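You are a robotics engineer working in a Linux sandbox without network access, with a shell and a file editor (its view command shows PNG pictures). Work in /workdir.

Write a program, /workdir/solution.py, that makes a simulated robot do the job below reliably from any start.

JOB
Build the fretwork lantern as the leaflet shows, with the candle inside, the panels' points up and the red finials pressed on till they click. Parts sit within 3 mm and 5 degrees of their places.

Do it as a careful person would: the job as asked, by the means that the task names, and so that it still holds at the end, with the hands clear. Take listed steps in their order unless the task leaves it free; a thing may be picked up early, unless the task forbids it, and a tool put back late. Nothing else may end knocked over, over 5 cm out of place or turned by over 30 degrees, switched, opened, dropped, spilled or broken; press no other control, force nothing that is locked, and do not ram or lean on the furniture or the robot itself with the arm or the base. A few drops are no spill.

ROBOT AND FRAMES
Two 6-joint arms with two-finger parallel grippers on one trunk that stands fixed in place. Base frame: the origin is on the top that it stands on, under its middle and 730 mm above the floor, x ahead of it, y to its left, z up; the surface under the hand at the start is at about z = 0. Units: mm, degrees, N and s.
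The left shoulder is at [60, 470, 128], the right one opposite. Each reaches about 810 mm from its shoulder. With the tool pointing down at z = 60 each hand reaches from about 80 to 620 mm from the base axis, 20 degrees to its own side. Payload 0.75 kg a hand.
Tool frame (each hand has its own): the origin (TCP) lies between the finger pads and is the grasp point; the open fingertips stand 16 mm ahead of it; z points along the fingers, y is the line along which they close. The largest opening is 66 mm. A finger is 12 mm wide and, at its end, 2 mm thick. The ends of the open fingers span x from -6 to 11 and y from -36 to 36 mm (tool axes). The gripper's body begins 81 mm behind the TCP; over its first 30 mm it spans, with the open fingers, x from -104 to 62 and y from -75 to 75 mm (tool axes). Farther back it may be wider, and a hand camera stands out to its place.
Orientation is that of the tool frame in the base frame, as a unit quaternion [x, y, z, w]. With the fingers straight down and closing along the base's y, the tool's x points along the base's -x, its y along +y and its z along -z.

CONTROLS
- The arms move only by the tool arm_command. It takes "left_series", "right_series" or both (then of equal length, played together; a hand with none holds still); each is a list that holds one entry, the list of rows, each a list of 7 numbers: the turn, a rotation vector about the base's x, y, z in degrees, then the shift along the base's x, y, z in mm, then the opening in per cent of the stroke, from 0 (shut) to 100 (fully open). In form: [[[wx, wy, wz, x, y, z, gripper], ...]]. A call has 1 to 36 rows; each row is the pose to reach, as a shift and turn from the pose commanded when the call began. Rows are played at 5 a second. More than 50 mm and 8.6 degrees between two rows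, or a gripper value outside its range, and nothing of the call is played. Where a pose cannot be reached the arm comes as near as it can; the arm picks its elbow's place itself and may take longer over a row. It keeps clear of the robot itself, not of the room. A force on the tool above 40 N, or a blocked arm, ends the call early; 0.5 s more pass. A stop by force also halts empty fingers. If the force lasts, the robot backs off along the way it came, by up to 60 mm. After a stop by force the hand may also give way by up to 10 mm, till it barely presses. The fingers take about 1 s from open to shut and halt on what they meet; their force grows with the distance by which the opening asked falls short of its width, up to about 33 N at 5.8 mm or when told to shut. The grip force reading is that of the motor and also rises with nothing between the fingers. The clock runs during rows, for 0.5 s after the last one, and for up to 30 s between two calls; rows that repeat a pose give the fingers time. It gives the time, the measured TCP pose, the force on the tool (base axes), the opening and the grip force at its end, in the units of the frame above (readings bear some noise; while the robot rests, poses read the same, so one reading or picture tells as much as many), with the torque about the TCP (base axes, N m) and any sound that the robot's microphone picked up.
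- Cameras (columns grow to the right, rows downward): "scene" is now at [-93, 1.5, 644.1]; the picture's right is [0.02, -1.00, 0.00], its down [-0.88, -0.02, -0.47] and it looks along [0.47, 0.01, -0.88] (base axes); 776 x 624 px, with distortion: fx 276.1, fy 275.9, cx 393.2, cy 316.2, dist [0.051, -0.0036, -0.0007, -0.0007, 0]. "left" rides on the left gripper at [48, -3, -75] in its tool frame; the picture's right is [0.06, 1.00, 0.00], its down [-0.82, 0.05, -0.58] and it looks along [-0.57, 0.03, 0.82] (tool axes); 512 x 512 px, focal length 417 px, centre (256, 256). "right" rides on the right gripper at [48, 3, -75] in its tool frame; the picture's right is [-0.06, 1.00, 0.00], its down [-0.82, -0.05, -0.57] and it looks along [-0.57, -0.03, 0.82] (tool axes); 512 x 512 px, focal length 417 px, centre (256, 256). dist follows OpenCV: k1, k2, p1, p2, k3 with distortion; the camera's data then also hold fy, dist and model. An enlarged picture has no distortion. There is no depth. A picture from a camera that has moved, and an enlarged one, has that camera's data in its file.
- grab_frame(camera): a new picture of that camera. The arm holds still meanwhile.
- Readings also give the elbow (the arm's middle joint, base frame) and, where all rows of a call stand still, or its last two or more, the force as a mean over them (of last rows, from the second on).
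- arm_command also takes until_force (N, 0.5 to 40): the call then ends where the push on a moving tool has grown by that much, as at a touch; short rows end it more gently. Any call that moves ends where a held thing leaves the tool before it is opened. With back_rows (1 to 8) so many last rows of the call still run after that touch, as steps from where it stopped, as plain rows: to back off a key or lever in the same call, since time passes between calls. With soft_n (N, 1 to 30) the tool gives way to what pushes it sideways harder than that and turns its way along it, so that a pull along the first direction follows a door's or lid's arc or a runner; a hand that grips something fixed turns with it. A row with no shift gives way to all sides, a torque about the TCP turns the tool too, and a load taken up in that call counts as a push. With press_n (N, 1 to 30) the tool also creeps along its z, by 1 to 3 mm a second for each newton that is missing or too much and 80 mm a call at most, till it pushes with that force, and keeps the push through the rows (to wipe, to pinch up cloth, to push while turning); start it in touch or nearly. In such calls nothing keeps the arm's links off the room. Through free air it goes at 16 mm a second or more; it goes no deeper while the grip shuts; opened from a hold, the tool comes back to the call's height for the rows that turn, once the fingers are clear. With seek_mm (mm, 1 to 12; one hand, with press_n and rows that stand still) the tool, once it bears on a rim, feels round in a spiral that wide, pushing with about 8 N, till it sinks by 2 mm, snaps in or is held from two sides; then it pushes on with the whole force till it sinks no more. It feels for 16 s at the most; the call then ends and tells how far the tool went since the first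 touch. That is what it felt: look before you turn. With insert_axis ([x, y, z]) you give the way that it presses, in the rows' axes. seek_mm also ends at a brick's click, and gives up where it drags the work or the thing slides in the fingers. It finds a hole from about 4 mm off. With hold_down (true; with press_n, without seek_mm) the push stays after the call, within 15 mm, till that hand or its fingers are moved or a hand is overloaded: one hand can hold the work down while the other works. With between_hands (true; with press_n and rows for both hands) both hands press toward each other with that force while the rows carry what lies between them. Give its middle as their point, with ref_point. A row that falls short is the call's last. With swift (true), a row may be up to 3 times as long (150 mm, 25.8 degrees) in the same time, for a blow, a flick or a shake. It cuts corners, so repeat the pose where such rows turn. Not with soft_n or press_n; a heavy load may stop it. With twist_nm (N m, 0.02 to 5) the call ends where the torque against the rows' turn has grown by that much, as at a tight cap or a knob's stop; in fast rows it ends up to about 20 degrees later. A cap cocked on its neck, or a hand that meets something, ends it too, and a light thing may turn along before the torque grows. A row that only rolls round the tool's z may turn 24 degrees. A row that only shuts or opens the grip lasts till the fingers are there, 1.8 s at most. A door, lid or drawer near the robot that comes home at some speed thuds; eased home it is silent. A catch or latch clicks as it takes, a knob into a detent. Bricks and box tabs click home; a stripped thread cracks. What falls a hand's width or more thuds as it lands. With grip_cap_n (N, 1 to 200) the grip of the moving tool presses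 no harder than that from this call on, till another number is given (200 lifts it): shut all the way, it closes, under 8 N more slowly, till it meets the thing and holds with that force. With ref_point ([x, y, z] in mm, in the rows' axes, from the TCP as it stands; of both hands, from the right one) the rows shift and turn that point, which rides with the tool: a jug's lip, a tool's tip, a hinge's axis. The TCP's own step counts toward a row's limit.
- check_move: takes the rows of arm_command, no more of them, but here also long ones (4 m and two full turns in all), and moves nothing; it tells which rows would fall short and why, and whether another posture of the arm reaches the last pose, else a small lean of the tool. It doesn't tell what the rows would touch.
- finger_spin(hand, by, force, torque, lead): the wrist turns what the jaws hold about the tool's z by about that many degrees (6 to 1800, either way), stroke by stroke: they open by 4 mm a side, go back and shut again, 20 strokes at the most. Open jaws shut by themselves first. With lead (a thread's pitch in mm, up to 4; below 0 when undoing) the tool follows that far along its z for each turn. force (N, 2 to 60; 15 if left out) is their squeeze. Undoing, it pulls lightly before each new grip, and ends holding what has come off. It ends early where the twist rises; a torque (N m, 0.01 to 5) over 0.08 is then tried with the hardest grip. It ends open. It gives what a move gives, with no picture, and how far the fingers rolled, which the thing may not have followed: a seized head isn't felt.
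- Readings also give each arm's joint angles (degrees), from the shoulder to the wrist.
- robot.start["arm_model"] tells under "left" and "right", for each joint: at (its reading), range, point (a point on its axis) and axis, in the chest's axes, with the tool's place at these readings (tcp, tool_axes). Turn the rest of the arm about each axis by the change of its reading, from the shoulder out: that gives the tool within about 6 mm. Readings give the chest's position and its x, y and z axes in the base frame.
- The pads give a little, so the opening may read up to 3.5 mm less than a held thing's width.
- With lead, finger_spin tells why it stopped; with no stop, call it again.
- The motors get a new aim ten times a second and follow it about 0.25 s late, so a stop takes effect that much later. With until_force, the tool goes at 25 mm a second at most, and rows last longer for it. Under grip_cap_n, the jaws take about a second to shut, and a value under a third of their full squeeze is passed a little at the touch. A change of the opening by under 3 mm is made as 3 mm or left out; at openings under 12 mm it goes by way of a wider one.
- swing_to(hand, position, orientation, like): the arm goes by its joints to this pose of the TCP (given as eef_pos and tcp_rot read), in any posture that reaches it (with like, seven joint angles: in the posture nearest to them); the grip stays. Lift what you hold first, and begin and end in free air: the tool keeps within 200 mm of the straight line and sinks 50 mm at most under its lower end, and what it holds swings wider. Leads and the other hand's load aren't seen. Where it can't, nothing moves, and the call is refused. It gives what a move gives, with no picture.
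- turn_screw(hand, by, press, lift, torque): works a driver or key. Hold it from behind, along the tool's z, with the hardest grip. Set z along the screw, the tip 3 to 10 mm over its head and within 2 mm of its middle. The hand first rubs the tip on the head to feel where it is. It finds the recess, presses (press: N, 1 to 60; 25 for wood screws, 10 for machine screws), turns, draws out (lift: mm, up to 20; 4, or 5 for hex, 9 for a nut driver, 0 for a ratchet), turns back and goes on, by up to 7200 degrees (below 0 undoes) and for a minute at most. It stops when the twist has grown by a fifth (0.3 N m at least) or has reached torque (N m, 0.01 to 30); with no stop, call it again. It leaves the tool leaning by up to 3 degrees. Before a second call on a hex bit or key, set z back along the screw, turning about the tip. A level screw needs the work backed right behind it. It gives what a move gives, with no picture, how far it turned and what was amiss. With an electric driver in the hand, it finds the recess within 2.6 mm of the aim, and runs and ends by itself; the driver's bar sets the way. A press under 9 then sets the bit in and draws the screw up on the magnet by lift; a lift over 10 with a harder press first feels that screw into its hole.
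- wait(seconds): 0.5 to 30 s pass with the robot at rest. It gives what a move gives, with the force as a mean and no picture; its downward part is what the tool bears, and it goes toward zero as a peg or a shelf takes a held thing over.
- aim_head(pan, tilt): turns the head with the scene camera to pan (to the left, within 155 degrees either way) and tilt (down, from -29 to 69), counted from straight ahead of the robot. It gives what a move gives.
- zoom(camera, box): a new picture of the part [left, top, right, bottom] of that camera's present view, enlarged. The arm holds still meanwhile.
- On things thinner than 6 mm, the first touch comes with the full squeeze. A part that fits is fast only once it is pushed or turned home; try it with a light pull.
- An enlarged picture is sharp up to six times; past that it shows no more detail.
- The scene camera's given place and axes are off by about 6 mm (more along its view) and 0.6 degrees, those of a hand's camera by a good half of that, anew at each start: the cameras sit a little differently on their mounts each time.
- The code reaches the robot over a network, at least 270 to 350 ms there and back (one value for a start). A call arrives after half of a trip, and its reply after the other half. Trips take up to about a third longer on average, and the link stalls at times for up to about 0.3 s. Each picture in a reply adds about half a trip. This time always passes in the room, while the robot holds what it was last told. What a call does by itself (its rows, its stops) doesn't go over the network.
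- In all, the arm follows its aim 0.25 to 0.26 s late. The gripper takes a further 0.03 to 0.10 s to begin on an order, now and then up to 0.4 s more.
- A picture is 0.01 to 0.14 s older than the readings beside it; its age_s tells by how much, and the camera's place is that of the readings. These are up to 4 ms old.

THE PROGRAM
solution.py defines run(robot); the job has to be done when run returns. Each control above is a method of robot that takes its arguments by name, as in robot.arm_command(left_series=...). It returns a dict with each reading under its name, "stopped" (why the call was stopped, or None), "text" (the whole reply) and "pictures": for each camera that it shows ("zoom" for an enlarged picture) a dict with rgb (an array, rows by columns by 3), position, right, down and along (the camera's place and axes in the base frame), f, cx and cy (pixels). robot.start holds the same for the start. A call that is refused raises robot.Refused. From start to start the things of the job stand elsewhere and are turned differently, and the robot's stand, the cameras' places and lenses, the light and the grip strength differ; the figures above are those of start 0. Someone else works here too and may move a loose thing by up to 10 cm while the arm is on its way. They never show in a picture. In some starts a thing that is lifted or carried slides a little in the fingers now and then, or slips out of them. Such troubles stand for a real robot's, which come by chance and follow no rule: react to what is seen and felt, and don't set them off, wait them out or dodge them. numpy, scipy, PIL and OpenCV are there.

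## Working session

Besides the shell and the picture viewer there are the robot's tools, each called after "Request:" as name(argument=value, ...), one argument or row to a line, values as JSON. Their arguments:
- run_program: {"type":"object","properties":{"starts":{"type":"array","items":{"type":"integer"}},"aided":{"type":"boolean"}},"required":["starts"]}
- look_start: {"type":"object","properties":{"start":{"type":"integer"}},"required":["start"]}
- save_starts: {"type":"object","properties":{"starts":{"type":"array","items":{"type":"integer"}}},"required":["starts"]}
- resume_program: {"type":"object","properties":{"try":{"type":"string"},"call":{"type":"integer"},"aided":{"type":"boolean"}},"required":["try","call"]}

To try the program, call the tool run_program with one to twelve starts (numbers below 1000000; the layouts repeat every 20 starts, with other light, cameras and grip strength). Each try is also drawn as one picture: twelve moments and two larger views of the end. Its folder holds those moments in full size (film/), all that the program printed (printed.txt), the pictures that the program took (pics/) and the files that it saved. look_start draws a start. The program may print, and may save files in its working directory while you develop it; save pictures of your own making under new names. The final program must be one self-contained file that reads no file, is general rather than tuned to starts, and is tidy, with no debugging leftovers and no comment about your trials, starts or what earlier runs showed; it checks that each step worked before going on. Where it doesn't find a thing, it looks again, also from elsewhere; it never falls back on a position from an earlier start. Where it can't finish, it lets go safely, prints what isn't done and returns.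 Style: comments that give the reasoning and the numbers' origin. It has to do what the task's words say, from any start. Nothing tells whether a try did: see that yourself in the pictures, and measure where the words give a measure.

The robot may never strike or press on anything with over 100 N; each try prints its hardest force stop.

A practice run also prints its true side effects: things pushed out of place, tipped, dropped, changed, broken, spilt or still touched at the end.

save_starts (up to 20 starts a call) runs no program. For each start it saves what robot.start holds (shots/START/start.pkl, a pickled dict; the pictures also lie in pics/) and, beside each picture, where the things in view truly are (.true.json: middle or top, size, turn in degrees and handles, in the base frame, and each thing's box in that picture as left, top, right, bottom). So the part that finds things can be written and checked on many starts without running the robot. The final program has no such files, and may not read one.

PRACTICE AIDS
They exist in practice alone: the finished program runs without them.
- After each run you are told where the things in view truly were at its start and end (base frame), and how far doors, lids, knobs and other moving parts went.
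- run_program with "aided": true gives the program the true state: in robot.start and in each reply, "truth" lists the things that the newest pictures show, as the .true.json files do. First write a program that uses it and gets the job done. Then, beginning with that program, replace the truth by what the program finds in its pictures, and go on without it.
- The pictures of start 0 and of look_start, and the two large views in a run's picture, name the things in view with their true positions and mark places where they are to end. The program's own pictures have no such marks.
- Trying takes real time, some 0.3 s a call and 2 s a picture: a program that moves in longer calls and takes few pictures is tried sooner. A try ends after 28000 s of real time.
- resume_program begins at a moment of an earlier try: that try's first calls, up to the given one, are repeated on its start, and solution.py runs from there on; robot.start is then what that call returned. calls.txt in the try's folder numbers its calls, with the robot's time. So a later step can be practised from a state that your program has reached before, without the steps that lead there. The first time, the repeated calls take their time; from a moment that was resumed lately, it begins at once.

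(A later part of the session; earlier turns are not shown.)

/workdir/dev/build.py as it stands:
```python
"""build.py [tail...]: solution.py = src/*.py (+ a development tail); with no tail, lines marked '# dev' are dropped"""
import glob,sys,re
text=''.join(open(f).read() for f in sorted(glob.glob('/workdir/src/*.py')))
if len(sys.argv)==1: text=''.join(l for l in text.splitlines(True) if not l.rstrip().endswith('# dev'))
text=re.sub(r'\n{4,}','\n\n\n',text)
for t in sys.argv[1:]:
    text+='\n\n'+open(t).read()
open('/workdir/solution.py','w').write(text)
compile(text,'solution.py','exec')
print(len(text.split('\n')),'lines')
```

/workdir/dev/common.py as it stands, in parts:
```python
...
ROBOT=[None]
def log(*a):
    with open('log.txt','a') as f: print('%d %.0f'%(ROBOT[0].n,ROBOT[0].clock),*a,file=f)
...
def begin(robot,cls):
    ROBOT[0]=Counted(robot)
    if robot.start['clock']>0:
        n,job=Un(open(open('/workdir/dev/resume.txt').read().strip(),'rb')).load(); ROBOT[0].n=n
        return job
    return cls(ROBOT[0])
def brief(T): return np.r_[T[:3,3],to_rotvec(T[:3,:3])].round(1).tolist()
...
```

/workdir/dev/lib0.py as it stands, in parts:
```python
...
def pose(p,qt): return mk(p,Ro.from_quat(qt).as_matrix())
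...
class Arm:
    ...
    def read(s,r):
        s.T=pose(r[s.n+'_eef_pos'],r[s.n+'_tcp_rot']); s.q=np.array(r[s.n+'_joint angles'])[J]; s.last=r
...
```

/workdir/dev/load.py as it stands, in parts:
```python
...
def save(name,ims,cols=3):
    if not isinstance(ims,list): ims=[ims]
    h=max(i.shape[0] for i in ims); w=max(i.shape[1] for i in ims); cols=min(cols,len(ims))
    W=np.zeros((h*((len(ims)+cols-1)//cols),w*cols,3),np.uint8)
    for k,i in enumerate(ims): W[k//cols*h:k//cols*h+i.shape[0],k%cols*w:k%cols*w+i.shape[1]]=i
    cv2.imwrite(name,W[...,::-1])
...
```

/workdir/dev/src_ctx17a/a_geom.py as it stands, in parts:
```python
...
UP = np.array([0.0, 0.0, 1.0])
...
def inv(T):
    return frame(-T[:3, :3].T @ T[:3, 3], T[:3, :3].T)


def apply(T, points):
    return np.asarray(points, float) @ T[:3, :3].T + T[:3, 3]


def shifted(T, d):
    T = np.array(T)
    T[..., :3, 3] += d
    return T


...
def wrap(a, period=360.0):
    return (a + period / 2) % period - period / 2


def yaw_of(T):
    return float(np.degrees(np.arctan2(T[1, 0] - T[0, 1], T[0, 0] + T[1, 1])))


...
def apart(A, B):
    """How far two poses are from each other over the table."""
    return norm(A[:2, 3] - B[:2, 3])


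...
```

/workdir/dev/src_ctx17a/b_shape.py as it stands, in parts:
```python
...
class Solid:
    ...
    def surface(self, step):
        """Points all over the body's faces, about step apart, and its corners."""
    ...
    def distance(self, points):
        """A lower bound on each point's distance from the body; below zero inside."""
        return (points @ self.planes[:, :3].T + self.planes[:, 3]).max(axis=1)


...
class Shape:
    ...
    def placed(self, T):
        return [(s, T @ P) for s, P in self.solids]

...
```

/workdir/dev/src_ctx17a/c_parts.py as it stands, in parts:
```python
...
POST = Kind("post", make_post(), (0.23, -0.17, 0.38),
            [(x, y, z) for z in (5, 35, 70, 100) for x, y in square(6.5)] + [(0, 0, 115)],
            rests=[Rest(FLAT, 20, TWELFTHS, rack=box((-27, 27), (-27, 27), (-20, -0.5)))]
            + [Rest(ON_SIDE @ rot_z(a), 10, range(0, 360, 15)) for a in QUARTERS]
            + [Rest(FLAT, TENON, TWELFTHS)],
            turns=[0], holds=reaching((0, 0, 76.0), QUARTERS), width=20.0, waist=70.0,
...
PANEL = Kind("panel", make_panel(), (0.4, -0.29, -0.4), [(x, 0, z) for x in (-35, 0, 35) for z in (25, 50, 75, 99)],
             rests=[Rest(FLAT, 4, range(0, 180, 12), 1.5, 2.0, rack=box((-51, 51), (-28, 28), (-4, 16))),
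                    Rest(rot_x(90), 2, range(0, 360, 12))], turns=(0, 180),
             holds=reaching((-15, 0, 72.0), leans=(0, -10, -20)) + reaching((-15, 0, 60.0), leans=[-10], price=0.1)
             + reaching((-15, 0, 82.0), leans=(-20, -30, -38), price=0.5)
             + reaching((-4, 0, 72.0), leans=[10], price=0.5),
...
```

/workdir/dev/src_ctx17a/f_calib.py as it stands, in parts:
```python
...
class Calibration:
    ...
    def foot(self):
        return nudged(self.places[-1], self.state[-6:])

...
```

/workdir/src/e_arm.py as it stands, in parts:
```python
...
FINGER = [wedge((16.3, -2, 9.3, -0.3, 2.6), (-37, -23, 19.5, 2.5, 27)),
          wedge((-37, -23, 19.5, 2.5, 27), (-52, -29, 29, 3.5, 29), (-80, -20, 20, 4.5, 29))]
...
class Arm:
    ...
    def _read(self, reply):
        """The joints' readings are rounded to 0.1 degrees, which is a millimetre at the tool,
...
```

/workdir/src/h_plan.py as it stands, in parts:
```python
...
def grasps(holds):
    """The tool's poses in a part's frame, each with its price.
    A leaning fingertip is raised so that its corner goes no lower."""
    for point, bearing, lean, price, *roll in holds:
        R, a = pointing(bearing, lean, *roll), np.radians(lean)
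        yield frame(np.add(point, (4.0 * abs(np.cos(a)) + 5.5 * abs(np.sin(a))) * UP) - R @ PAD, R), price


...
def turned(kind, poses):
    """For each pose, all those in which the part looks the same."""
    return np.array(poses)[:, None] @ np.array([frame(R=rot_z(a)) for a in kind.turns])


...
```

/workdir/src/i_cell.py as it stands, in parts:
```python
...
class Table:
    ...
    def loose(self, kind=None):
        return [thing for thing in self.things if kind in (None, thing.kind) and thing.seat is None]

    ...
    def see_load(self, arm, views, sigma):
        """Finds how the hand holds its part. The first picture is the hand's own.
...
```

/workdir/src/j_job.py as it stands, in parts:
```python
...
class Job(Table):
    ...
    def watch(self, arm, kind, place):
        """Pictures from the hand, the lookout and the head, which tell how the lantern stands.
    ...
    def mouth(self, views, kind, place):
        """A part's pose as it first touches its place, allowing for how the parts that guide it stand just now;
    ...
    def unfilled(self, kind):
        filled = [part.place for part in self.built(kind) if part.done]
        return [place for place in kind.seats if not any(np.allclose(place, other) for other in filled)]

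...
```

```bash
cd /workdir; ls runs/069_start4015/pics | grep png | tail -40 | tr '\n' ' '; python3 -c "
from PIL import Image
im=Image.open('/workdir/runs/069_start4015/fit/0512.jpg'); print(im.size)
a=Image.open('/workdir/runs/069_start4015/fit/0505.jpg'); b=Image.open('/workdir/runs/069_start4015/fit/0512.jpg'); c=Image.open('/workdir/runs/069_start4015/fit/0516.jpg')
s=a.size[0]/560
box=[int(v*s) for v in (110,30,470,450)]
W=Image.new('RGB',(720*2,840))
for k,i in enumerate((b,c)): W.paste(i.crop(box).resize((720,840),Image.LANCZOS),(720*k,0))
W.save('/tmp/a.png')"
```

```text
476_zoom.png 478_left.png 483_left.png 486_left.png 487_zoom.png 488_zoom.png 496_left.png 497_zoom.png 498_zoom.png 505_left.png 506_zoom.png 507_zoom.png 510_left.png 520_left.png 524_left.png 525_zoom.png 526_zoom.png 534_left.png 535_zoom.png 536_zoom.png 538_left.png 539_zoom.png 540_zoom.png 545_left.png 546_zoom.png 547_zoom.png 553_left.png 554_zoom.png 555_zoom.png 557_left.png 558_zoom.png 559_zoom.png 562_zoom.png 571_scene.png 572_zoom.png 573_zoom.png 574_zoom.png 575_zoom.png 576_zoom.png 577_zoom.png (768, 768)
```

View /tmp/a.png

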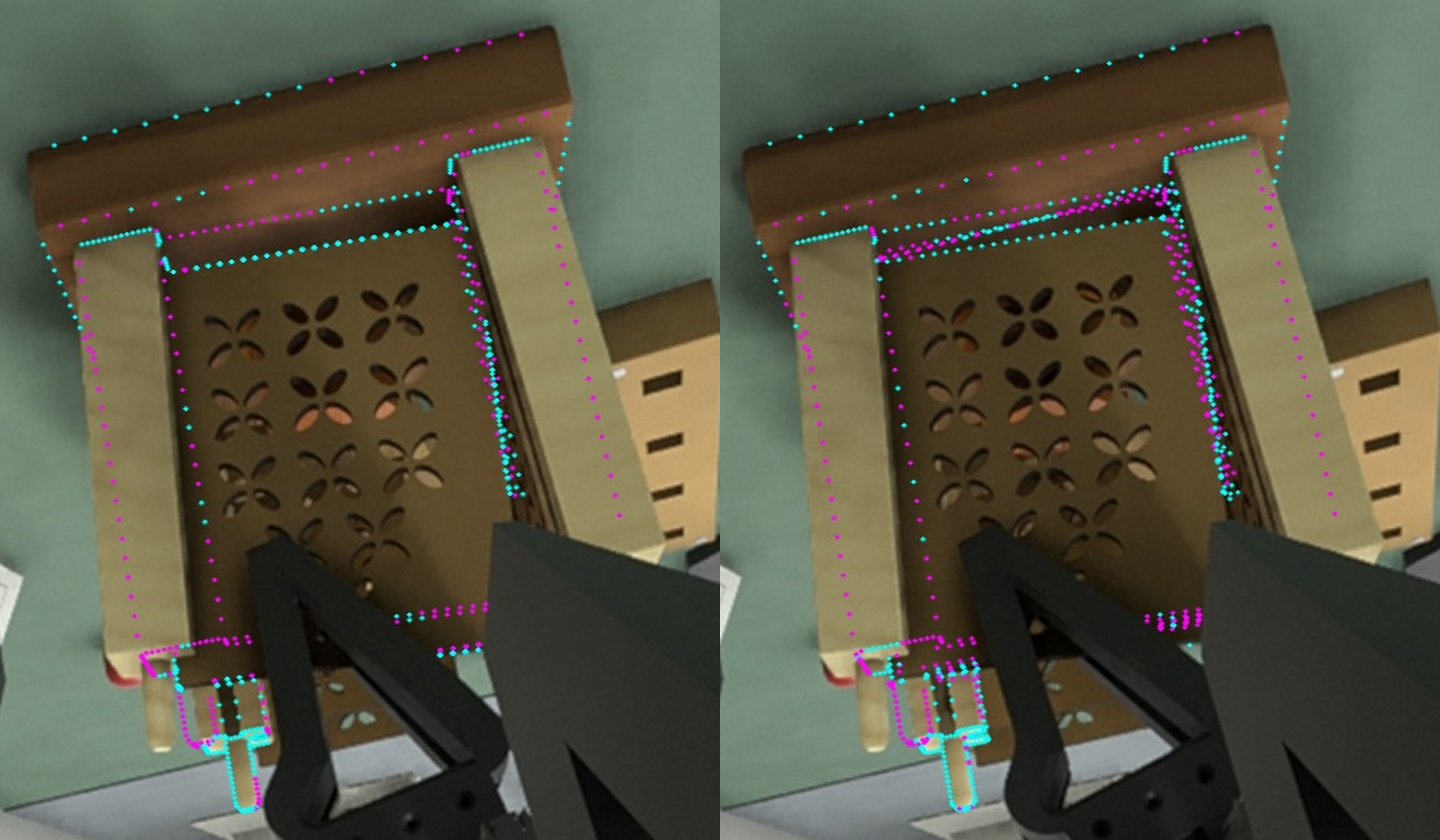

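```bash
cd /workdir; sed -n 1,120p src/e_arm.py
```

```text
# ----------------------------------------------------------------------------
# An arm. Its joints read up to five degrees off and stick within a dead band, so every move
# is worked out in joint angles, corrected for both, and only then turned into rows.
# ----------------------------------------------------------------------------
class Trouble(Exception):
    """A step that didn't work out, in words."""


class Deadlock(Trouble):
    """A trouble that further tries would only make worse."""


def wedge(*levels):
    """A body through the cross-sections (z, x from, x to, y from, y to)."""
    return Solid([(x, y, z) for z, x0, x1, y0, y1 in levels for x in (x0, x1) for y in (y0, y1)])


# The hand in its tool frame, measured in pictures from the other hand's camera. A finger's y counts from its face.
FINGER = [wedge((16.3, -2, 9.3, -0.3, 2.6), (-37, -23, 19.5, 2.5, 27)),
          wedge((-37, -23, 19.5, 2.5, 27), (-52, -29, 29, 3.5, 29), (-80, -20, 20, 4.5, 29))]
HAND_BODY = [box((-20, 20), (-76, 76), (-99, -74)),         # the rail
             box((-39, 20), (-28, 28), (-116, -84)),        # its motor
             wedge((-72, 52, 53, -9, 9), (-85, 20, 62, -9, 9), (-95, 20, 50, -9, 9)),       # the camera
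             box((-120, -36), (-24, 24), (-144, -92)),      # a bracket on the other side
             box((-39, 30), (-36, 36), (-228, -116))]       # the wrist
PAD = np.array([3.5, 0.0, 12.0])        # where the fingers press on what they hold
TIP = np.array([3.5, 0.0, 16.3])        # the middle of the shut fingers' end


def fingers(tool, opening):
    return [(piece, tool @ np.diag([1.0, side, 1, 1]) @ frame([0, opening / 2, 0]))
            for side in (1, -1) for piece in FINGER]


class Arm:
    # Link lengths and the upper arm's crank (mm, degrees), fitted to the readings.
    UPPER, CRANK, FORE, HAND = 305.85, 11.21, 300.0, 199.7
    # Joint ranges with a margin. The waist is refused beyond -55 and 76 degrees ("would meet the
    # robot's body"), and the wrist is kept bent, away from the posture where two of its axes line up.
    LOW = np.array([-50.0, -95.0, 24.0, -150.0, 12.0, -170.0])
    HIGH = np.array([75.0, 68.0, 165.0, 150.0, 123.0, 170.0])
    STIFFNESS = np.array([1.0, 3.3, 2.3, 0.3, 0.65, 0.2])       # N m a degree, from the readings under load
    STROKE = 66.0

    def __init__(self, robot, name):
        self.robot, self.name = robot, name
        self.side = 1 if name == "right" else -1
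        self.shoulder = np.array([60.0, -470.0 * self.side, 128.1])
        self.errors = np.zeros(15)      # of the joints' zeros, the camera's mount and the base's place
        self._read(robot.start)
        self.lens = View(robot.start["pictures"][name])
        self.mount = inv(self.forward(self.q)) @ self.lens.pose
        self.aim = self.q.copy()        # the joint angles last commanded
        self.aim_known = False
        self.asked = self.STROKE        # the opening last commanded
        self.snapped = False            # whether a snap has been heard
        self.load, self.hold = None, None       # the thing in the fingers, and its pose in the tool frame
        # A joint comes to rest at its aim, plus its droop, less its dead band in the way that it went.
        # Both are learnt on the move, from these typical values on.
        self.droop = np.array([0.0, 0.7, 0.6, 0.0, 0.0, 0.0])
        self.band = np.array([0.33, 0.62, 0.5, 0.16, 0.13, 0.33])
        self.doubt = np.array([np.diag([b, 0.25 * b]) ** 2 for b in self.band])

    # -- kinematics --
    def links(self, q):
        """The elbow, the wrist and the tool's pose for true joint angles."""
        R = rot_z(self.side * q[0])
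        elbow = self.shoulder + R @ rot_y(q[1] + self.CRANK)[:, 2] * self.UPPER
        R = R @ rot_y(q[1] + q[2])
        wrist = elbow + R[:, 2] * self.FORE
        R = R @ rot_z(self.side * q[3]) @ rot_y(q[4]) @ rot_z(self.side * q[5])
        return elbow, wrist, frame(wrist + R[:, 2] * self.HAND, R)

    def forward(self, q):
        return self.links(q)[2]

    def backward(self, T):
        """The true joint angles for a tool pose, or for many; not numbers where the arm is too short."""
        x, y, z = np.moveaxis(T[..., :3, 3] - self.HAND * T[..., :3, 2] - self.shoulder, -1, 0)
        bearing, slope, far = np.arctan2(y, x), np.arctan2(np.hypot(x, y), z), np.sqrt(x * x + y * y + z * z)
        with np.errstate(invalid="ignore"):
            upper = slope - np.arccos((self.UPPER ** 2 + far ** 2 - self.FORE ** 2) / (2 * self.UPPER * far))
            fore = slope + np.arccos((self.FORE ** 2 + far ** 2 - self.UPPER ** 2) / (2 * self.FORE * far))
        x, y, z = np.moveaxis(T[..., :3, :3], (-2, -1), (0, 1))         # the tool's axes, turned into the forearm's
        x, y = np.cos(bearing) * x + np.sin(bearing) * y, np.cos(bearing) * y - np.sin(bearing) * x
        x, z = np.cos(fore) * x - np.sin(fore) * z, np.sin(fore) * x + np.cos(fore) * z
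        q = [self.side * bearing, upper, fore - upper, self.side * np.arctan2(y[2], x[2]),
             np.arccos(np.clip(z[2], -1, 1)), self.side * np.arctan2(z[1], -z[0])]
        return np.degrees(np.stack(q, axis=-1)) + (0, -self.CRANK, self.CRANK, 0, 0, 0)

    def tool_at(self, q):
        """The tool's true pose at these readings."""
        return shifted(self.forward(q + self.errors[:6]), self.errors[12:])

    def camera_at(self, q, errors=None):
        errors = self.errors if errors is None else errors
        return shifted(self.forward(q + errors[:6]), errors[12:]) @ nudged(self.mount, errors[6:12])

    def readings(self, T):
        """The readings at which the tool truly is at T."""
        return self.backward(shifted(T, -self.errors[12:])) - self.errors[:6]

    def allows(self, q, margin):
        return ((q > self.LOW + margin) & (q < self.HIGH - margin)).all(axis=-1)

    def joints_for(self, T, margin=0.0):
        q = self.readings(T)
        return q if self.allows(q, margin) else None

    @property
    def tool(self):
        return self.tool_at(self.q)

    @property
    def carried(self):
        """The pose of the thing in the fingers."""
        return self.tool @ self.hold
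```

```bash
cd /workdir; sed -n 120,292p src/e_arm.py; cat > /tmp/r3.py <<'EOF'
__name__='x'
exec(open('/tmp/fly2.py').read())
posts=[s for T in POST.seats for s in POST.shape.placed(T)]
def gap(grasp,opening):
    f=np.vstack([p.surface(1.5) for p in FINGER])+(0,opening/2,0)
    pts=np.vstack([f,f*(1,-1,1)])
    P=apply(PANEL.seats[0]@grasp,pts)
    d=np.min([s.distance(apply(inv(T),P)) for s,T in posts],axis=0)
    k=d.argmin(); return round(float(d[k]),1), np.round(P[k])
for h,(g,p) in zip(PANEL.holds,grasps(PANEL.holds)):
    print(h, gap(g,3), gap(g,18), [gap(shifted(g,[dx,0,0]),3)[0] for dx in (-6,-4,-2,2,4,6)], [gap(shifted(g,[0,0,dz]),3)[0] for dz in (-3,3)])
EOF
python3 /tmp/r3.py
```

```text
    @property
    def pressure(self):
        """How hard the tool bears down on something, in N."""
        return self.reply[self.name + "_wrist_force"][2]

    @property
    def by_mast(self):
        """Whether the tool is where the robot keeps it from rising, for the sake of its own body, as check_move tells.
        The way back along the fingers stays open."""
        return norm(self.tool[:2, 3]) < 110 and self.tool[2, 3] < 80

    def solids(self, q=None):
        """The hand and the forearm, as they are or at other readings."""
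        q = self.q if q is None else q
        (elbow, wrist, _), tool = self.links(q + self.errors[:6]), self.tool_at(q)
        forearm = Solid([end + corner for end in (elbow, wrist) for corner in itertools.product((-40, 40), repeat=3)])
        return [(forearm, frame())] + [(piece, tool) for piece in HAND_BODY] + fingers(tool, self.opening)

    def load_solids(self):
        return self.load.kind.shape.placed(self.carried) if self.load else []

    def view_at(self, q):
        """What the camera has in its picture at these readings."""
        self.lens.pose = self.camera_at(q)
        return self.lens

    def viewpoints(self, points, near, far):
        """Random postures from which the camera has one of the points in its picture, above the fingers."""
        poses = []
        for point in RANDOM.choice(points, 1200):
            R = pointing(RANDOM.uniform(-180, 180), RANDOM.uniform(-25, 45), RANDOM.uniform(-25, 25))
            sight = unit([RANDOM.uniform(-0.15, 0.15), -0.3, 1.0]) * RANDOM.uniform(near, far)
            poses.append(frame(point - R @ apply(self.mount, sight), R))
        q = self.readings(np.array(poses))
        return q[self.allows(q, 3.0)]

    # -- readings --
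    def _read(self, reply):
        """The joints' readings are rounded to 0.1 degrees, which is a millimetre at the tool,
        so the three large joints are taken from the tool's position."""
        self.reply = reply
        q = np.delete(np.array(reply[self.name + "_joint angles"], float), 2)
        here = self.forward(q)[:3, 3]
        J = np.array([self.forward(q + 0.1 * step)[:3, 3] - here for step in np.eye(6)[:3]]).T / 0.1
        q[:3] += np.linalg.solve(J.T @ J + np.eye(3), J.T @ (reply[self.name + "_eef_pos"] - here))
        self.q = q
        self.opening = reply[self.name + "_opening"]

    def look(self, point=None):
        """A picture from the hand's camera; given a point far off, an enlarged one of the 140 mm round it."""
        if point is None:
            view = View(self.robot.grab_frame(camera=self.name)["pictures"][self.name])
        else:
            whole = self.view_at(self.q)
            times = whole.size[0] / whole.f * norm(point - whole.eye) / 280
            view = enlarged(self.robot, self.name, whole, point, max(times, 1.2))
        view.q = self.q = self.backward(view.pose @ inv(self.mount))
        view.pose = self.camera_at(view.q)
        view.tool = self.tool_at(view.q)
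        view.screens = fingers(view.tool, self.opening)
        return view

    # -- moves --
    def play(self, aims):
        """Commands these joint angles, one row each."""
        for first in range(0, len(aims), 36):
            part, start = np.array(aims[first:first + 36]), self.forward(self.aim)
            share = min(100 * self.asked / self.STROKE, 100.0)
            rows = [np.r_[np.roll(difference(self.forward(a), start), 3), share].tolist() for a in part]
            try:
                self._read(self.robot.arm_command(**{self.name + "_series": [rows]}))
            except self.robot.Refused as refusal:
                self.lose_aim()
                raise Trouble(f"the {self.name} arm refused a move: {refusal}") from None
            self.aim = part[-1].copy()
            self.snapped |= "heard:" in self.reply["text"] and "snap" in self.reply["text"]
            if self.reply["stopped"] or "out of reach" in self.reply["text"]:
                self.lose_aim()
                raise Trouble(f"the {self.name} arm was stopped: {self.reply['stopped'] or 'out of reach'}")

    def lose_aim(self):
        """After a stop, the command lies somewhere near the arm."""
        self.aim, self.aim_known = self.q - self.droop, False

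    def fix_aim(self):
        """Rows count from a command that can't be read; swing_to, in free air, sets it to a known pose."""
        if not self.aim_known:
            aim = np.clip(self.q - self.droop, self.LOW, self.HIGH)
            T = self.forward(aim)
            try:
                self._read(self.robot.swing_to(hand=self.name, position=T[:3, 3].tolist(),
                                               orientation=Rotation.from_matrix(T[:3, :3]).as_quat().tolist(),
                                               like=np.insert(aim, 2, 0).tolist()))
                self.aim, self.aim_known = aim, not self.reply["stopped"]
            except self.robot.Refused:
                pass

    def follow(self, path, free=True):
        """Takes the joints through the readings in path, each aim a dead band ahead of its joint.
        After some rows of rest the aims drop back to the middle of the bands, where the joints don't creep.
        A free move touches nothing, so its end tells of droop and bands."""
        before, path = self.q, np.array(path)
        busy = np.abs(path - before).max(axis=0) > 0.1 * self.band
        way, aims = np.zeros(6), []
        for q, step in zip(path, np.diff(np.vstack([before, path]), axis=0)):
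            way = np.where(busy & (np.abs(step) > 1e-4), np.sign(step), way)
            aims.append(q - self.droop + way * self.band)
        self.play(aims + aims[-1:] * 3 + [path[-1] - self.droop])
        if free:
            travel = min(np.abs(path[-1] - before).max() / 20, 1.0)
            for j in np.flatnonzero(way):       # a Kalman step for each joint that was sent somewhere
                P = self.doubt[j] + np.diag([0.03 + 0.6 * travel, 0.01 + 0.06 * travel]) ** 2 * self.band[j] ** 2
                H = np.array([1.0, -way[j]])
                gain = P @ H / (H @ P @ H + 0.03 ** 2 + (0.12 * self.band[j]) ** 2)
                change = gain * (self.q[j] - path[-1, j])
                self.droop[j] += change[0]
                self.band[j] = np.clip(self.band[j] + change[1], 0.06, 1.2)
                self.doubt[j] = P - np.outer(gain, H @ P)

    def between(self, a, b, pace):
        """Joint angles from a to b, easing in and out, with at most pace mm a row."""
        poses = [self.forward(a + (b - a) * t) for t in np.linspace(0, 1, 9)]
        steps = np.array([difference(B, A) for A, B in zip(poses, poses[1:])])
        need = 8 * max(np.linalg.norm(steps[:, :3], axis=1).max() / pace,
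                       np.linalg.norm(steps[:, 3:], axis=1).max() / 6.5)
        speed = np.r_[0.4, np.ones(max(int(np.ceil(need - 1)), 0)), 0.45, 0.15]
        return a + (b - a) * (np.cumsum(speed) / speed.sum())[:, None]

    def slide(self, T, pace, free=True):
        """Moves the tool along the straight line to T, at pace mm a row."""
        start = self.tool
        d = difference(T, start)
        n = int(max(1, np.ceil(norm(d[:3]) / pace), np.ceil(norm(d[3:]) / 5)))
        path = self.readings(np.array([nudged(start, d * k / n) for k in range(1, n + 1)]))
        if not self.allows(path, -1.5).all():
            raise Trouble(f"the {self.name} arm can't reach that far")
        self.follow(path, free)

    def settle(self, T, point, within, tries):
        """Brings the tool to T in small steps, till the given point of it (tool frame) is that near."""
        for _ in range(tries):
            log('      settle', apply(self.tool, point) - apply(T, point), difference(self.tool, T)[3:], self.q - self.readings(T))  # dev
            if norm(apply(self.tool, point) - apply(T, point)) < within and norm(difference(self.tool, T)[3:]) < 0.6:
                return
            if self.pressure > 20:
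                raise Trouble(f"the {self.name} hand has met something")
            self.slide(T, pace=5.0)

    def bear(self, q, point, force):
        """Presses straight down with a point of the tool that touches something at the readings q.
        Each joint is aimed beyond by what it gives under that force; a plain aim below would make the tool skid."""
        heights = [apply(self.forward(q + 0.01 * step), point)[2] for step in np.vstack([np.zeros(6), np.eye(6)])]
        levers = np.degrees((np.array(heights[1:]) - heights[0]) / 0.01) / 1000       # m
        self.follow(np.linspace(self.aim + self.droop, q - force * levers / self.STIFFNESS, 5)[1:], free=False)

    def way_back(self, T, far):
        """The way back from T along the fingers, or as nearly so as the joints allow."""
        ways = (-T[:3, 2], unit(UP - T[:3, 2]), UP)
        return next((way for way in ways if self.joints_for(shifted(T, far * way)) is not None), None)

    def draw_back(self, far):
        way = self.way_back(self.tool, far)
        if way is not None:
            self.slide(shifted(self.tool, far * way), pace=8, free=False)

    def relax(self):
        """Takes the command back to where the arm is, so that it no longer presses."""
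        self.play([self.q - self.droop] * 2)

    def grip(self, opening):
        self.asked = opening
        self.relax()
((-15, 0, 72.0), 0, 0, 0.0) (7.7, array([-28.,  52., 134.])) (7.7, array([-28.,  59., 134.])) [2.5, 4.2, 6.0, 9.2, 11.1, 12.7] [7.1, 8.1]
((-15, 0, 72.0), 0, -10, 0.20661157024793386) (14.0, array([-22.,  49., 140.])) (14.0, array([-22.,  57., 140.])) [8.1, 10.1, 12.0, 15.5, 13.9, 12.9] [14.0, 14.1]
((-15, 0, 72.0), 0, -20, 0.8264462809917354) (6.8, array([ 37.,  51., 149.])) (9.8, array([ 27.,  58., 137.])) [8.2, 9.9, 8.1, 5.5, 4.1, 3.0] [6.5, 8.5]
((-15, 0, 60.0), 0, -10, 0.30661157024793384) (11.8, array([ 25.,  61., 139.])) (11.8, array([ 24.,  60., 138.])) [7.9, 9.9, 11.7, 10.4, 9.2, 8.0] [10.5, 12.9]
((-15, 0, 82.0), 0, -20, 1.3264462809917354) (12.6, array([ 35.,  51., 156.])) (14.2, array([-22.,  55., 108.])) [8.2, 10.2, 12.2, 11.2, 9.9, 8.4] [10.9, 14.2]
((-15, 0, 82.0), 0, -30, 2.3595041322314048) (2.8, array([ 43.,  51., 147.])) (8.7, array([ 27.,  62., 135.])) [6.1, 4.8, 3.8, 1.9, 1.3, 1.1] [1.6, 4.5]
((-15, 0, 82.0), 0, -38, 3.4834710743801653) (1.2, array([ 46.,  51., 139.])) (4.0, array([ 32.,  59., 131.])) [1.7, 1.5, 1.4, 1.1, 0.9, 0.8] [1.2, 1.2]
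((-4, 0, 72.0), 0, 10, 0.7066115702479339) (10.1, array([-35.,  51., 152.])) (10.8, array([-26.,  59., 138.])) [6.0, 7.3, 8.7, 11.4, 12.8, 14.2] [8.3, 11.5]
```

```bash
cd /workdir; python3 -c "
from PIL import Image
d='/workdir/runs/069_start4015/fit/'
def crop(n,box,size):
    i=Image.open(d+n); s=i.size[0]/560
    return i.crop([int(v*s) for v in box]).resize(size,Image.LANCZOS)
W=Image.new('RGB',(1700,840))
W.paste(crop('0505.jpg',(110,30,470,450),(720,840)),(0,0))
W.paste(crop('0504.jpg',(200,170,340,400),(511,840)),(720,0))
W.paste(crop('0503.jpg',(190,0,400,400),(441,840)),(1240,0))
W.save('/tmp/a.png')"
```

```text
(no output)
```

View /tmp/a.png

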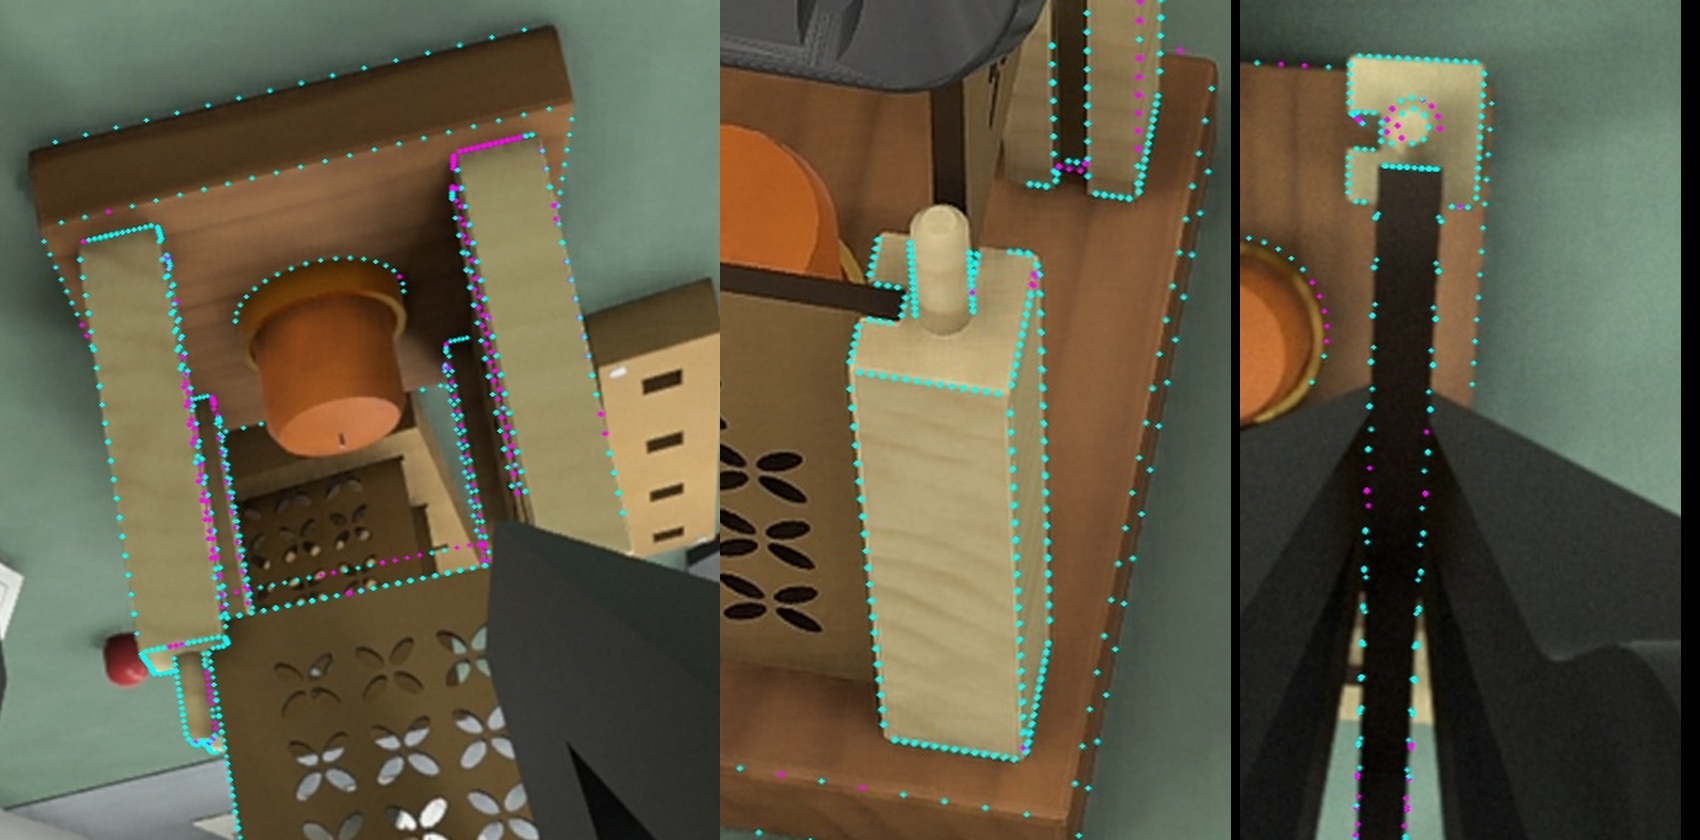

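```bash
cd /workdir; cat dev/common.py dev/t_run.py dev/t_jam.py dev/resume.txt; sed -n 500,560p runs/069_start4015/calls.txt | cut -c1-150; grep -n -E "^50[5-9]|^51[0-3]" runs/069_start4015/plays.txt | cut -c1-300
```

```text
# ---- development helpers ----
import pickle,time,sys,os
np.set_printoptions(precision=2,suppress=True,linewidth=200)
class Counted:
    def __init__(s,robot,n=0): s.__dict__.update(r=robot,n=n,start=robot.start,Refused=robot.Refused,clock=0.)
    def __getattr__(s,k):
        def call(**a):
            s.n+=1; r=getattr(s.r,k)(**a); s.clock=r.get('clock',s.clock)
            odd=[l for l in r['text'].split('\n') if not l.startswith(('left_','right_','chest','head','clock','left joints allow','right joints allow','stops so far'))] if k not in('zoom','grab_frame') else []
            if odd or r['stopped']: log('   !',k,r['stopped'],odd)
            s.last=r
            return r
        return call
ROBOT=[None]
def log(*a):
    with open('log.txt','a') as f: print('%d %.0f'%(ROBOT[0].n,ROBOT[0].clock),*a,file=f)
class Pk(pickle.Pickler):
    def persistent_id(s,o):
        if isinstance(o,Counted): return 'robot'
        if isinstance(o,Kind): return o.name
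        if isinstance(o,Rest): return [(k.name,i) for k in KIT for i,r in enumerate(k.rests+k.leanings) if r is o][0]
        if isinstance(o,type) and o.__name__ in globals() and globals()[o.__name__] is o: return '#'+o.__name__
class Un(pickle.Unpickler):
    def persistent_load(s,i):
        K={k.name:k for k in KIT}
        return ROBOT[0] if i=='robot' else (K[i[0]].rests+K[i[0]].leanings)[i[1]] if isinstance(i,tuple) else globals()[i[1:]] if i[0]=='#' else K[i]
def checkpoint(job,name):
    with open('cp_%s.pkl'%name,'wb') as f: Pk(f).dump((ROBOT[0].n,job))
    log('checkpoint',name)
def begin(robot,cls):
    ROBOT[0]=Counted(robot)
    if robot.start['clock']>0:
        n,job=Un(open(open('/workdir/dev/resume.txt').read().strip(),'rb')).load(); ROBOT[0].n=n
        return job
    return cls(ROBOT[0])
def brief(T): return np.r_[T[:3,3],to_rotvec(T[:3,:3])].round(1).tolist()
_overview=overview
def overview(robot):
    v=_overview(robot); pickle.dump(dict(rgb=cv2.imencode('.png',v.rgb)[1],position=v.pose[:3,3],right=v.pose[:3,0],down=v.pose[:3,1],along=v.pose[:3,2],f=v.f,cx=v.centre[0]+.5,cy=v.centre[1]+.5),open('ov%d.pkl'%ROBOT[0].n,'wb')); return v
_fit_pose=fit_pose
FITS=[]
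_vi=View.__init__
def _v(self,p):
    _vi(self,p); self.n=ROBOT[0].n
View.__init__=_v
DRAW=[True]
def fit_pose(views,shape,guess,sigma,others=(),tries=1500):
    f=_fit_pose(views,shape,guess,sigma,others,tries)
    if views[0].rgb.shape[1]<1000:
        name=next((k.name for k in KIT if k.shape is shape),'lantern'); each=[]
        for v in views:
            m=Matches(v,shape,f.pose,others,np.eye(6)*1e-3)
            if not m.count: each.append('-'); continue
            hit=((np.abs(m.offset)<2*np.hypot(.55,.1*m.scale)[:,None])&(m.strength>.25)).any(axis=1)
            each.append('%d:%d/%d'%(v.n,hit.sum(),m.count))
            if not DRAW[0] or (name=='lantern' and np.ndim(sigma)==1 and sigma[2]<.1): continue
            if not hasattr(v,'drawn'): v.drawn=cv2.resize(v.rgb,None,fx=1.5,fy=1.5,interpolation=cv2.INTER_CUBIC)
            for u,h in zip(m.uv,hit): cv2.circle(v.drawn,tuple(int(x) for x in np.round(((u+.5)*1.5-.5)*16)),16,(0,255,255) if h else (255,0,255),-1,cv2.LINE_AA,4)
            os.makedirs('fit',exist_ok=True); cv2.imwrite('fit/%04d.jpg'%v.n,v.drawn[...,::-1])
        with open('fits.txt','a') as o: print(views[0].n,name,'%.2f'%f.support,*each,'moved',difference(f.pose,guess),'sd',f.sigma,file=o)
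    return f
_play=Arm.play
def _p(self,aims):
    try: _play(self,aims)
    finally:
        with open('plays.txt','a') as f: print(ROBOT[0].n,self.side,*self.aim.round(3),*self.q.round(3),*self.reply[self.name+'_wrist_force'],*self.reply[self.name+'_torque'],file=f)
Arm.play=_p
def run(robot):
    job=begin(robot,Job)
    try: job.build()
    finally:
        job.finish(); log('END cpu',time.process_time())
def run(robot):
    job=begin(robot,Job); ROBOT[0].n=1221
    rows=[l.split() for l in open('/workdir/runs/045_start90/plays.txt')]
    for arm in job.arms:
        r=[l for l in rows if int(l[1])==arm.side and int(l[0])<=1221][-1]
        arm.aim=np.array(r[2:8],float); arm._read(robot.start)
    arm=job.arms[0]; arm.asked=0.; job.lookout=job.arms[1]
    place=job.unfilled(PANEL)[0]
    job.put(job.foot,nudged(job.foot.pose,[-22.4,-46,0,0,0,12.5]))
    thing=min(job.loose(PANEL),key=lambda t:abs(t.pose[1,3]-216.5))
    thing.home=thing.pose; thing.pose=shifted(job.foot.pose@place,7*UP); arm.load=thing; arm.hold=inv(arm.tool)@thing.pose
    log('hold',brief(arm.hold))
    job.finish(); log('END cpu',time.process_time())
/workdir/runs/048_start90/cp_install10.pkl
500 1109.6 s arm_command
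501 1111.4 s arm_command
502 1114.6 s arm_command
503 1114.9 s grab_frame
504 1115.4 s zoom
505 1115.9 s zoom
506 1119.9 s arm_command
507 1123.3 s arm_command
508 1126.9 s arm_command
509 1131.0 s arm_command
510 1131.3 s grab_frame
511 1131.7 s zoom
512 1132.2 s zoom
513 1136.3 s arm_command
514 1136.6 s grab_frame
515 1137.1 s zoom
516 1137.6 s zoom
517 1140.0 s arm_command
518 1143.3 s arm_command
519 1143.6 s zoom
520 1146.9 s arm_command
521 1148.2 s arm_command
522 1151.0 s arm_command
523 1152.2 s arm_command
524 1153.4 s arm_command
525 1161.5 s arm_command
526 1162.7 s arm_command
527 1168.1 s arm_command
528 1168.4 s grab_frame
529 1168.9 s zoom
530 1169.4 s zoom
531 1169.9 s zoom
532 1170.3 s zoom
533 1170.8 s zoom
534 1171.3 s zoom
284:506 -1 69.263 24.726 59.334 -8.198 87.556 -117.896 69.179 26.106 60.114 -8.1 87.5 -118.0 1.1 -0.9 0.0 -0.03 0.02 0.0
285:507 -1 69.263 24.629 64.84 -8.278 82.226 -116.968 69.377 26.108 65.314 -8.3 82.2 -117.3 0.6 -2.4 1.7 0.1 0.08 0.01
286:508 -1 69.263 25.109 69.427 -8.434 77.235 -116.078 69.372 26.101 70.067 -8.4 77.3 -116.3 0.0 0.9 0.4 0.07 -0.03 0.01
287:509 -1 69.263 26.22 73.657 -8.691 71.979 -115.102 68.97 26.37 73.825 -9.0 72.1 -115.0 -0.4 0.2 8.5 0.26 0.16 0.04
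288:513 -1 70.784 24.251 78.852 -13.305 65.897 -111.211 70.464 24.083 78.983 -13.7 66.0 -111.3 0.2 -0.3 9.7 0.32 0.17 0.1
```

```bash
cd /workdir; grep -l -E "caught on|sticks on|jammed" runs/0[4-6]*/log.txt | while read f; do echo $f; grep -n -E "caught on|sticks on|jammed" $f | cut -c1-120; done; echo; grep -h -c "panel direct" runs/0[4-6]*/log.txt | paste -sd+ | bc
```

```text
runs/045_start90/log.txt
429:704 1370 TROUBLE the panel has caught on something
runs/051_start116/log.txt
206:391 863 TROUBLE the post has caught on something
runs/058_start1012/log.txt
166:278 592 TROUBLE the panel has caught on something
168:284 607 TROUBLE the panel is jammed in the lantern
runs/059_start2001/log.txt
380:609 1288 TROUBLE the finial has caught on something
runs/061_start2015/log.txt
383:600 1302 TROUBLE the finial sticks on its way in
runs/068_start4017/log.txt
307:499 1083 TROUBLE the panel has caught on something
runs/069_start4015/log.txt
286:516 1136 TROUBLE the panel has caught on something
288:522 1151 TROUBLE the panel is jammed in the lantern
bash: bc: command not found
```

```bash
cd /workdir; sed -n 290,335p runs/068_start4017/log.txt | cut -c1-170; echo ......; sed -n 150,169p runs/058_start1012/log.txt | cut -c1-170; grep -h -c "panel direct" runs/05[5-9]*/log.txt runs/06*/log.txt | awk '{s+=$1} END {print s}'; grep -h -B4 "looked" runs/05[5-9]*/log.txt runs/06*/log.txt | grep -c looked
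```

```text
479 1054       settle [ 0.55  0.67 -0.19] [-0.    0.04  0.21] [-0.1  -0.09  0.19  0.03 -0.07  0.12]
484 1060       reg 0.90/236 [-0.1  -0.17 -0.11] 0.64/665 [-0.78 -1.85  0.08] 0.93/553 [-0.26  0.08  0.52]
484 1060       guides [ 0.25  0.15 -0.15 -0.16]
484 1060    try 2 miss [ 0.56 -2.89 -1.98] -1.5 turn [-0.82 -0.44  0.19] F [0.3, -0.8, 3.8] reg [-0.29 -0.24 -0.16]
488 1065       reg 0.90/259 [0.07 0.04 0.13] 0.61/683 [-0.73 -2.07  1.61] 0.93/563 [ 0.12  0.   -0.07]
488 1065       guides [ 0.14  0.03 -0.13 -0.07]
488 1065    aim 2 miss [ 0.49 -5.82  5.57] turn [-1.23  0.05  0.6 ] reg [ 0.07 -0.01  0.11]
489 1070       settle [-0.69  1.13  0.53] [0.1  0.02 0.08] [ 0.04 -0.19  0.2  -0.03  0.11  0.11]
490 1072       settle [ 0.22 -0.72  0.9 ] [-0.31 -0.13  0.05] [ 0.02 -0.19  0.17 -0.03 -0.29  0.11]
495 1077       reg 0.89/244 [-0.07  0.14  0.08] 0.61/667 [-0.72 -2.26  0.67] 0.93/567 [ 0.09  0.   -0.02]
495 1077       guides [ 0.14  0.02 -0.12 -0.06]
495 1077    try 3 miss [ 0.38 -1.35 -2.31] -2.2 turn [ 0.05 -0.24  0.08] F [-0.2, 1.0, -0.3] reg [-0.04  0.15  0.08]
496 1083    lower 89 0.0 [  1.33  -3.9  101.52  -1.84  -0.79  -0.13] [-0.9, 0.2, 8.9]
499 1083       reg 0.75/226 [-0.09 -0.31  1.23] 0.70/664 [-0.82 -3.76 -0.7 ] 0.87/512 [ 0.36 -0.07 -0.22]
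499 1083       reconciled [ 0.22 -1.34  0.39] 0.92 0.92
499 1083    SLID 0.89 [0.68 0.07 2.81 0.37 0.06 0.07]
499 1083    looked [  1.53  -4.91 103.89] 1.8
499 1083 TROUBLE the panel has caught on something
510 1098    lantern 0.89 799 [ 0.13 -0.1   0.11 -0.03 -0.06  0.11]
511 1106    lookout -1.69 [ -82.48 -268.81  109.39] 25
515 1111       reg 0.91/312 [-0.16  0.16  0.45] 0.82/750 [-0.03 -1.53 -0.83] 0.95/611 [-0.02 -0.02  0.26]
515 1111       guides [ 0.12  0.01 -0.09 -0.06]
515 1111    aim 0 miss [-0.23 -3.38 29.81] turn [-0.61  0.14 -0.25] reg [0.01 0.07 0.44]
515 1111       settle [-0.23 -3.38  2.81] [-0.6   0.15 -0.08] [-0.04  0.42 -1.26  0.35  0.32 -0.08]
516 1116       settle [-1.28  0.55  3.16] [-0.21  0.    0.02] [ 0.08 -0.35 -0.03  0.06  0.19  0.09]
518 1121       settle [ 0.41  0.85 -0.91] [ 0.04 -0.06  0.2 ] [-0.03 -0.17  0.47 -0.09 -0.25  0.2 ]
519 1123       settle [0.13 0.76 0.8 ] [0.18 0.08 0.1 ] [-0.05  0.12 -0.37  0.01  0.45 -0.  ]
524 1128       reg 0.64/194 [-0.26  0.23 -0.26] 0.72/565 [ 0.35 -1.72 -0.63] 0.82/540 [ 0.   -0.07  0.26]
524 1128       guides [0.13 0.06 1.26 1.03]
524 1128    try 1 miss [ 0.61 -4.26 -0.5 ] -0.1 turn [-0.59 -0.41  0.6 ] F [0.5, -3.5, 4.5] reg [-0.32  0.35 -0.22]
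528 1133       reg 0.88/237 [-0.07  0.08  0.13] 0.81/620 [ 0.05 -1.92 -0.32] 0.93/560 [ 0.01 -0.03  0.19]
528 1133       guides [ 0.12  0.04 -0.09 -0.11]
528 1133    aim 1 miss [ 1.61 -6.51  7.62] turn [-1.08 -0.64 -0.31] reg [-0.   -0.01  0.11]
529 1138       settle [0.33 0.41 0.65] [ 0.08  0.16 -0.22] [-0.13  0.11 -0.32  0.16  0.3  -0.36]
530 1140       settle [-0.02 -2.31 -0.09] [-0.35 -0.18 -0.22] [ 0.11  0.06 -0.06 -0.04 -0.4  -0.06]
535 1144       reg 0.78/229 [-0.32  0.02  0.64] 0.74/604 [ 0.5  -0.97 -0.94] 0.85/555 [ 0.07 -0.08  0.11]
535 1144       guides [0.08 0.08 0.04 1.23]
535 1144    try 2 miss [-0.64 -2.83  0.01] 0.0 turn [-0.8   0.28  0.19] F [0.1, -0.1, 2.6] reg [-0.71 -0.12  0.54]
539 1149       reg 0.89/247 [0.01 0.12 0.28] 0.80/653 [ 0.17 -2.07 -0.29] 0.94/561 [ 0.02 -0.04  0.14]
539 1149       guides [ 0.11  0.04 -0.07 -0.1 ]
539 1149    aim 2 miss [ 0.05 -5.    6.95] turn [-1.03 -0.07  0.02] reg [ 0.08 -0.05  0.23]
540 1155       settle [0.76 1.68 0.17] [0.08 0.08 0.18] [-0.17 -0.22  0.32  0.05 -0.01  0.01]
541 1156       settle [ 2.02 -1.27 -0.18] [-0.33 -0.18  0.1 ] [-0.14  0.03  0.01 -0.05 -0.41  0.01]
546 1162       reg 0.61/197 [-0.27  0.7  -0.11] 0.72/578 [ 0.29 -1.56 -0.77] 0.81/556 [ 0.04 -0.08  0.2 ]
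546 1162       guides [0.13 0.05 1.45 0.77]
546 1162    try 3 miss [ 1.08 -2.74 -0.28] -0.2 turn [-0.28  0.04  0.96] F [1.6, -3.0, 5.2] reg [-0.47  0.79 -0.1 ]
......
263 562       reg 0.86/484 [ 0.06  0.13 -0.26] 0.95/869 [ 0.01  0.66 -0.19] 0.95/707 [ 0.03 -0.05 -0.13]
263 562       guides [-0.37  0.76 -0.16  0.39]
263 562    aim 0 miss [ 3.23  0.68 27.21] turn [0.87 0.37 0.1 ] reg [-0.22 -0.28 -0.3 ]
263 562       settle [3.23 0.68 0.21] [0.96 0.29 0.33] [-0.37  1.38 -2.1  -0.16  1.71 -0.26]
264 566       settle [0.44 0.76 0.06] [-0.04  0.02  0.24] [-0.12 -0.15  0.22  0.06 -0.09  0.14]
265 569       settle [ 0.79  0.85 -0.32] [-0.08 -0.02  0.26] [-0.15 -0.2   0.36  0.03 -0.23  0.14]
266 571       settle [-1.02  2.06  1.81] [ 0.27  0.07 -0.26] [ 0.06 -0.2  -0.03 -0.07  0.47 -0.26]
271 576       reg 0.75/393 [ 0.14  0.16 -0.57] 0.83/808 [-0.17  0.79 -0.26] 0.76/661 [-0.48 -0.01  0.81]
271 576       guides [-0.42  0.86  3.7   0.94]
271 576    try 1 miss [ 0.04 -2.38 -5.84] -5.8 turn [ 0.02  0.1  -0.48] F [0.3, 1.0, -1.5] reg [ 0.01 -0.36 -0.58]
272 581    lower 85 0.0 [-0.36 -3.44 87.95 -0.67 -0.04 -0.19] [0.1, -0.3, 0.3]
273 585    lower 57 0.0 [ 0.12 -2.06 57.65 -0.2  -0.04 -0.09] [0.1, -3.1, 0.3]
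274 588    lower 29 0.0 [ 0.67 -2.59 31.01 -0.48 -0.13 -0.17] [0.4, -0.7, 0.3]
275 592    lower 0 3.0 [ 1.83 -3.28  8.84 -1.05 -0.52 -0.28] [-0.2, 0.8, 12.5]
278 592       reg 0.54/188 [ 0.32 -0.02 -0.38] 0.67/727 [ 0.2  -0.1   0.01] 0.35/374 [ 0.27 -0.26  0.06]
278 592    looked [ 0.48 -4.39  8.44] 1.6
278 592 TROUBLE the panel has caught on something
281 599    drawn out 0.65 [0.56 4.47 4.6  5.12 1.52 1.39]
284 607 TROUBLE the panel is jammed in the lantern
286 619 END cpu 67.792152352
425
47
```

```bash
cd /workdir; echo /workdir/runs/069_start4015/cp_install7.pkl > dev/resume.txt; cat > dev/t_peek.py <<'EOF'
def restore(robot,run,n):
    job=begin(robot,Job); ROBOT[0].n=n
    rows=[l.split() for l in open(run+'/plays.txt')]
    for arm in job.arms:
        r=[l for l in rows if int(l[1])==arm.side and int(l[0])<=n][-1]
        arm.aim=np.array(r[2:8],float); arm._read(robot.start)
    return job
def run(robot):
    job=restore(robot,'/workdir/runs/069_start4015',508)
    arm=job.arms[0]; arm.asked=0.; job.lookout=job.arms[1]
    place=min(job.unfilled(PANEL),key=lambda p:apart(job.foot.pose@p,arm.tool))
    thing=min(job.loose(PANEL),key=lambda t:abs(t.pose[1,3]-268))
    thing.home=thing.pose
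    thing.pose=min(turned(PANEL,[shifted(job.foot.pose@place,30*UP)])[0],key=lambda T:abs(wrap(yaw_of(T)-170,360)))
    arm.load=thing; arm.hold=inv(arm.tool)@thing.pose
    log('hold',brief(arm.hold))
    views=job.watch(arm,PANEL,place)
    job.see_load(arm,views,0.5)
    job.mouth(views,PANEL,place)
    log('END cpu',time.process_time())
EOF
python3 dev/build.py dev/common.py dev/t_peek.py
```

```text
2700 lines
```

Request:
resume_program(
  try="069_start4015",
  call=508,
)

```text
start 4015: the program ran to its end; ended at 1129 s after 3 calls; force stops 0; side effects: lantern panel is still touched; picture: runs/070_start4015/film.png
truly, at the start (base frame, mm): lantern foot middle [58.0, 261.0, 11.0], turned 128.0 degrees; grooved post middle [173.0, 336.0, 75.0], turned 0.0 degrees; fretwork panel middle [303.0, 322.0, 56.0], turned 0.0 degrees; grooved post middle [173.0, 282.0, 75.0], turned 90.0 degrees; fretwork panel middle [303.0, 268.0, 56.0], turned 0.0 degrees; grooved post middle [173.0, 228.0, 75.0], turned -90.0 degrees; fretwork panel middle [303.0, 218.0, 56.0], turned 0.0 degrees; grooved post middle [173.0, 174.0, 75.0], turned 0.0 degrees; fretwork panel middle [303.0, 168.0, 56.0], turned 0.0 degrees; brass candle cup middle [267.0, -46.0, 7.0], turned -84.0 degrees; votive candle middle [199.0, -188.0, 20.0], turned -133.0 degrees; lantern roof middle [343.0, -154.0, 17.0], turned -91.0 degrees; brass cowl middle [195.0, -318.0, 20.0], turned 153.0 degrees; wooden finial middle [254.0, 89.0, 12.0], turned 61.0 degrees; wooden finial middle [-69.0, -99.0, 12.0], turned 172.0 degrees; wooden finial middle [140.0, -104.0, 12.0], turned 70.0 degrees
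truly, at the end (base frame, mm): lantern foot middle [264.0, 56.0, 11.0], turned 170.0 degrees; grooved post middle [304.0, 0.0, 78.0], turned -100.0 degrees; fretwork panel middle [217.0, 63.0, 74.0], turned -101.0 degrees; grooved post middle [226.0, 109.0, 77.0], turned 80.0 degrees; fretwork panel middle [258.0, 8.0, 105.0], turned 170.0 degrees; grooved post middle [208.0, 19.0, 77.0], turned 170.0 degrees; fretwork panel middle [303.0, 218.0, 56.0], turned 0.0 degrees; grooved post middle [318.0, 93.0, 77.0], turned -10.0 degrees; fretwork panel middle [303.0, 168.0, 56.0], turned 0.0 degrees; brass candle cup middle [265.0, 55.0, 24.0], turned -77.0 degrees; votive candle middle [265.0, 55.0, 40.0], turned -113.0 degrees; lantern roof middle [343.0, -154.0, 17.0], turned -91.0 degrees; brass cowl middle [195.0, -318.0, 20.0], turned 153.0 degrees; wooden finial middle [433.0, 340.0, 12.0], turned 107.0 degrees; wooden finial middle [68.0, -135.0, 12.0], turned 173.0 degrees; wooden finial middle [140.0, -104.0, 12.0], turned 70.0 degrees
```

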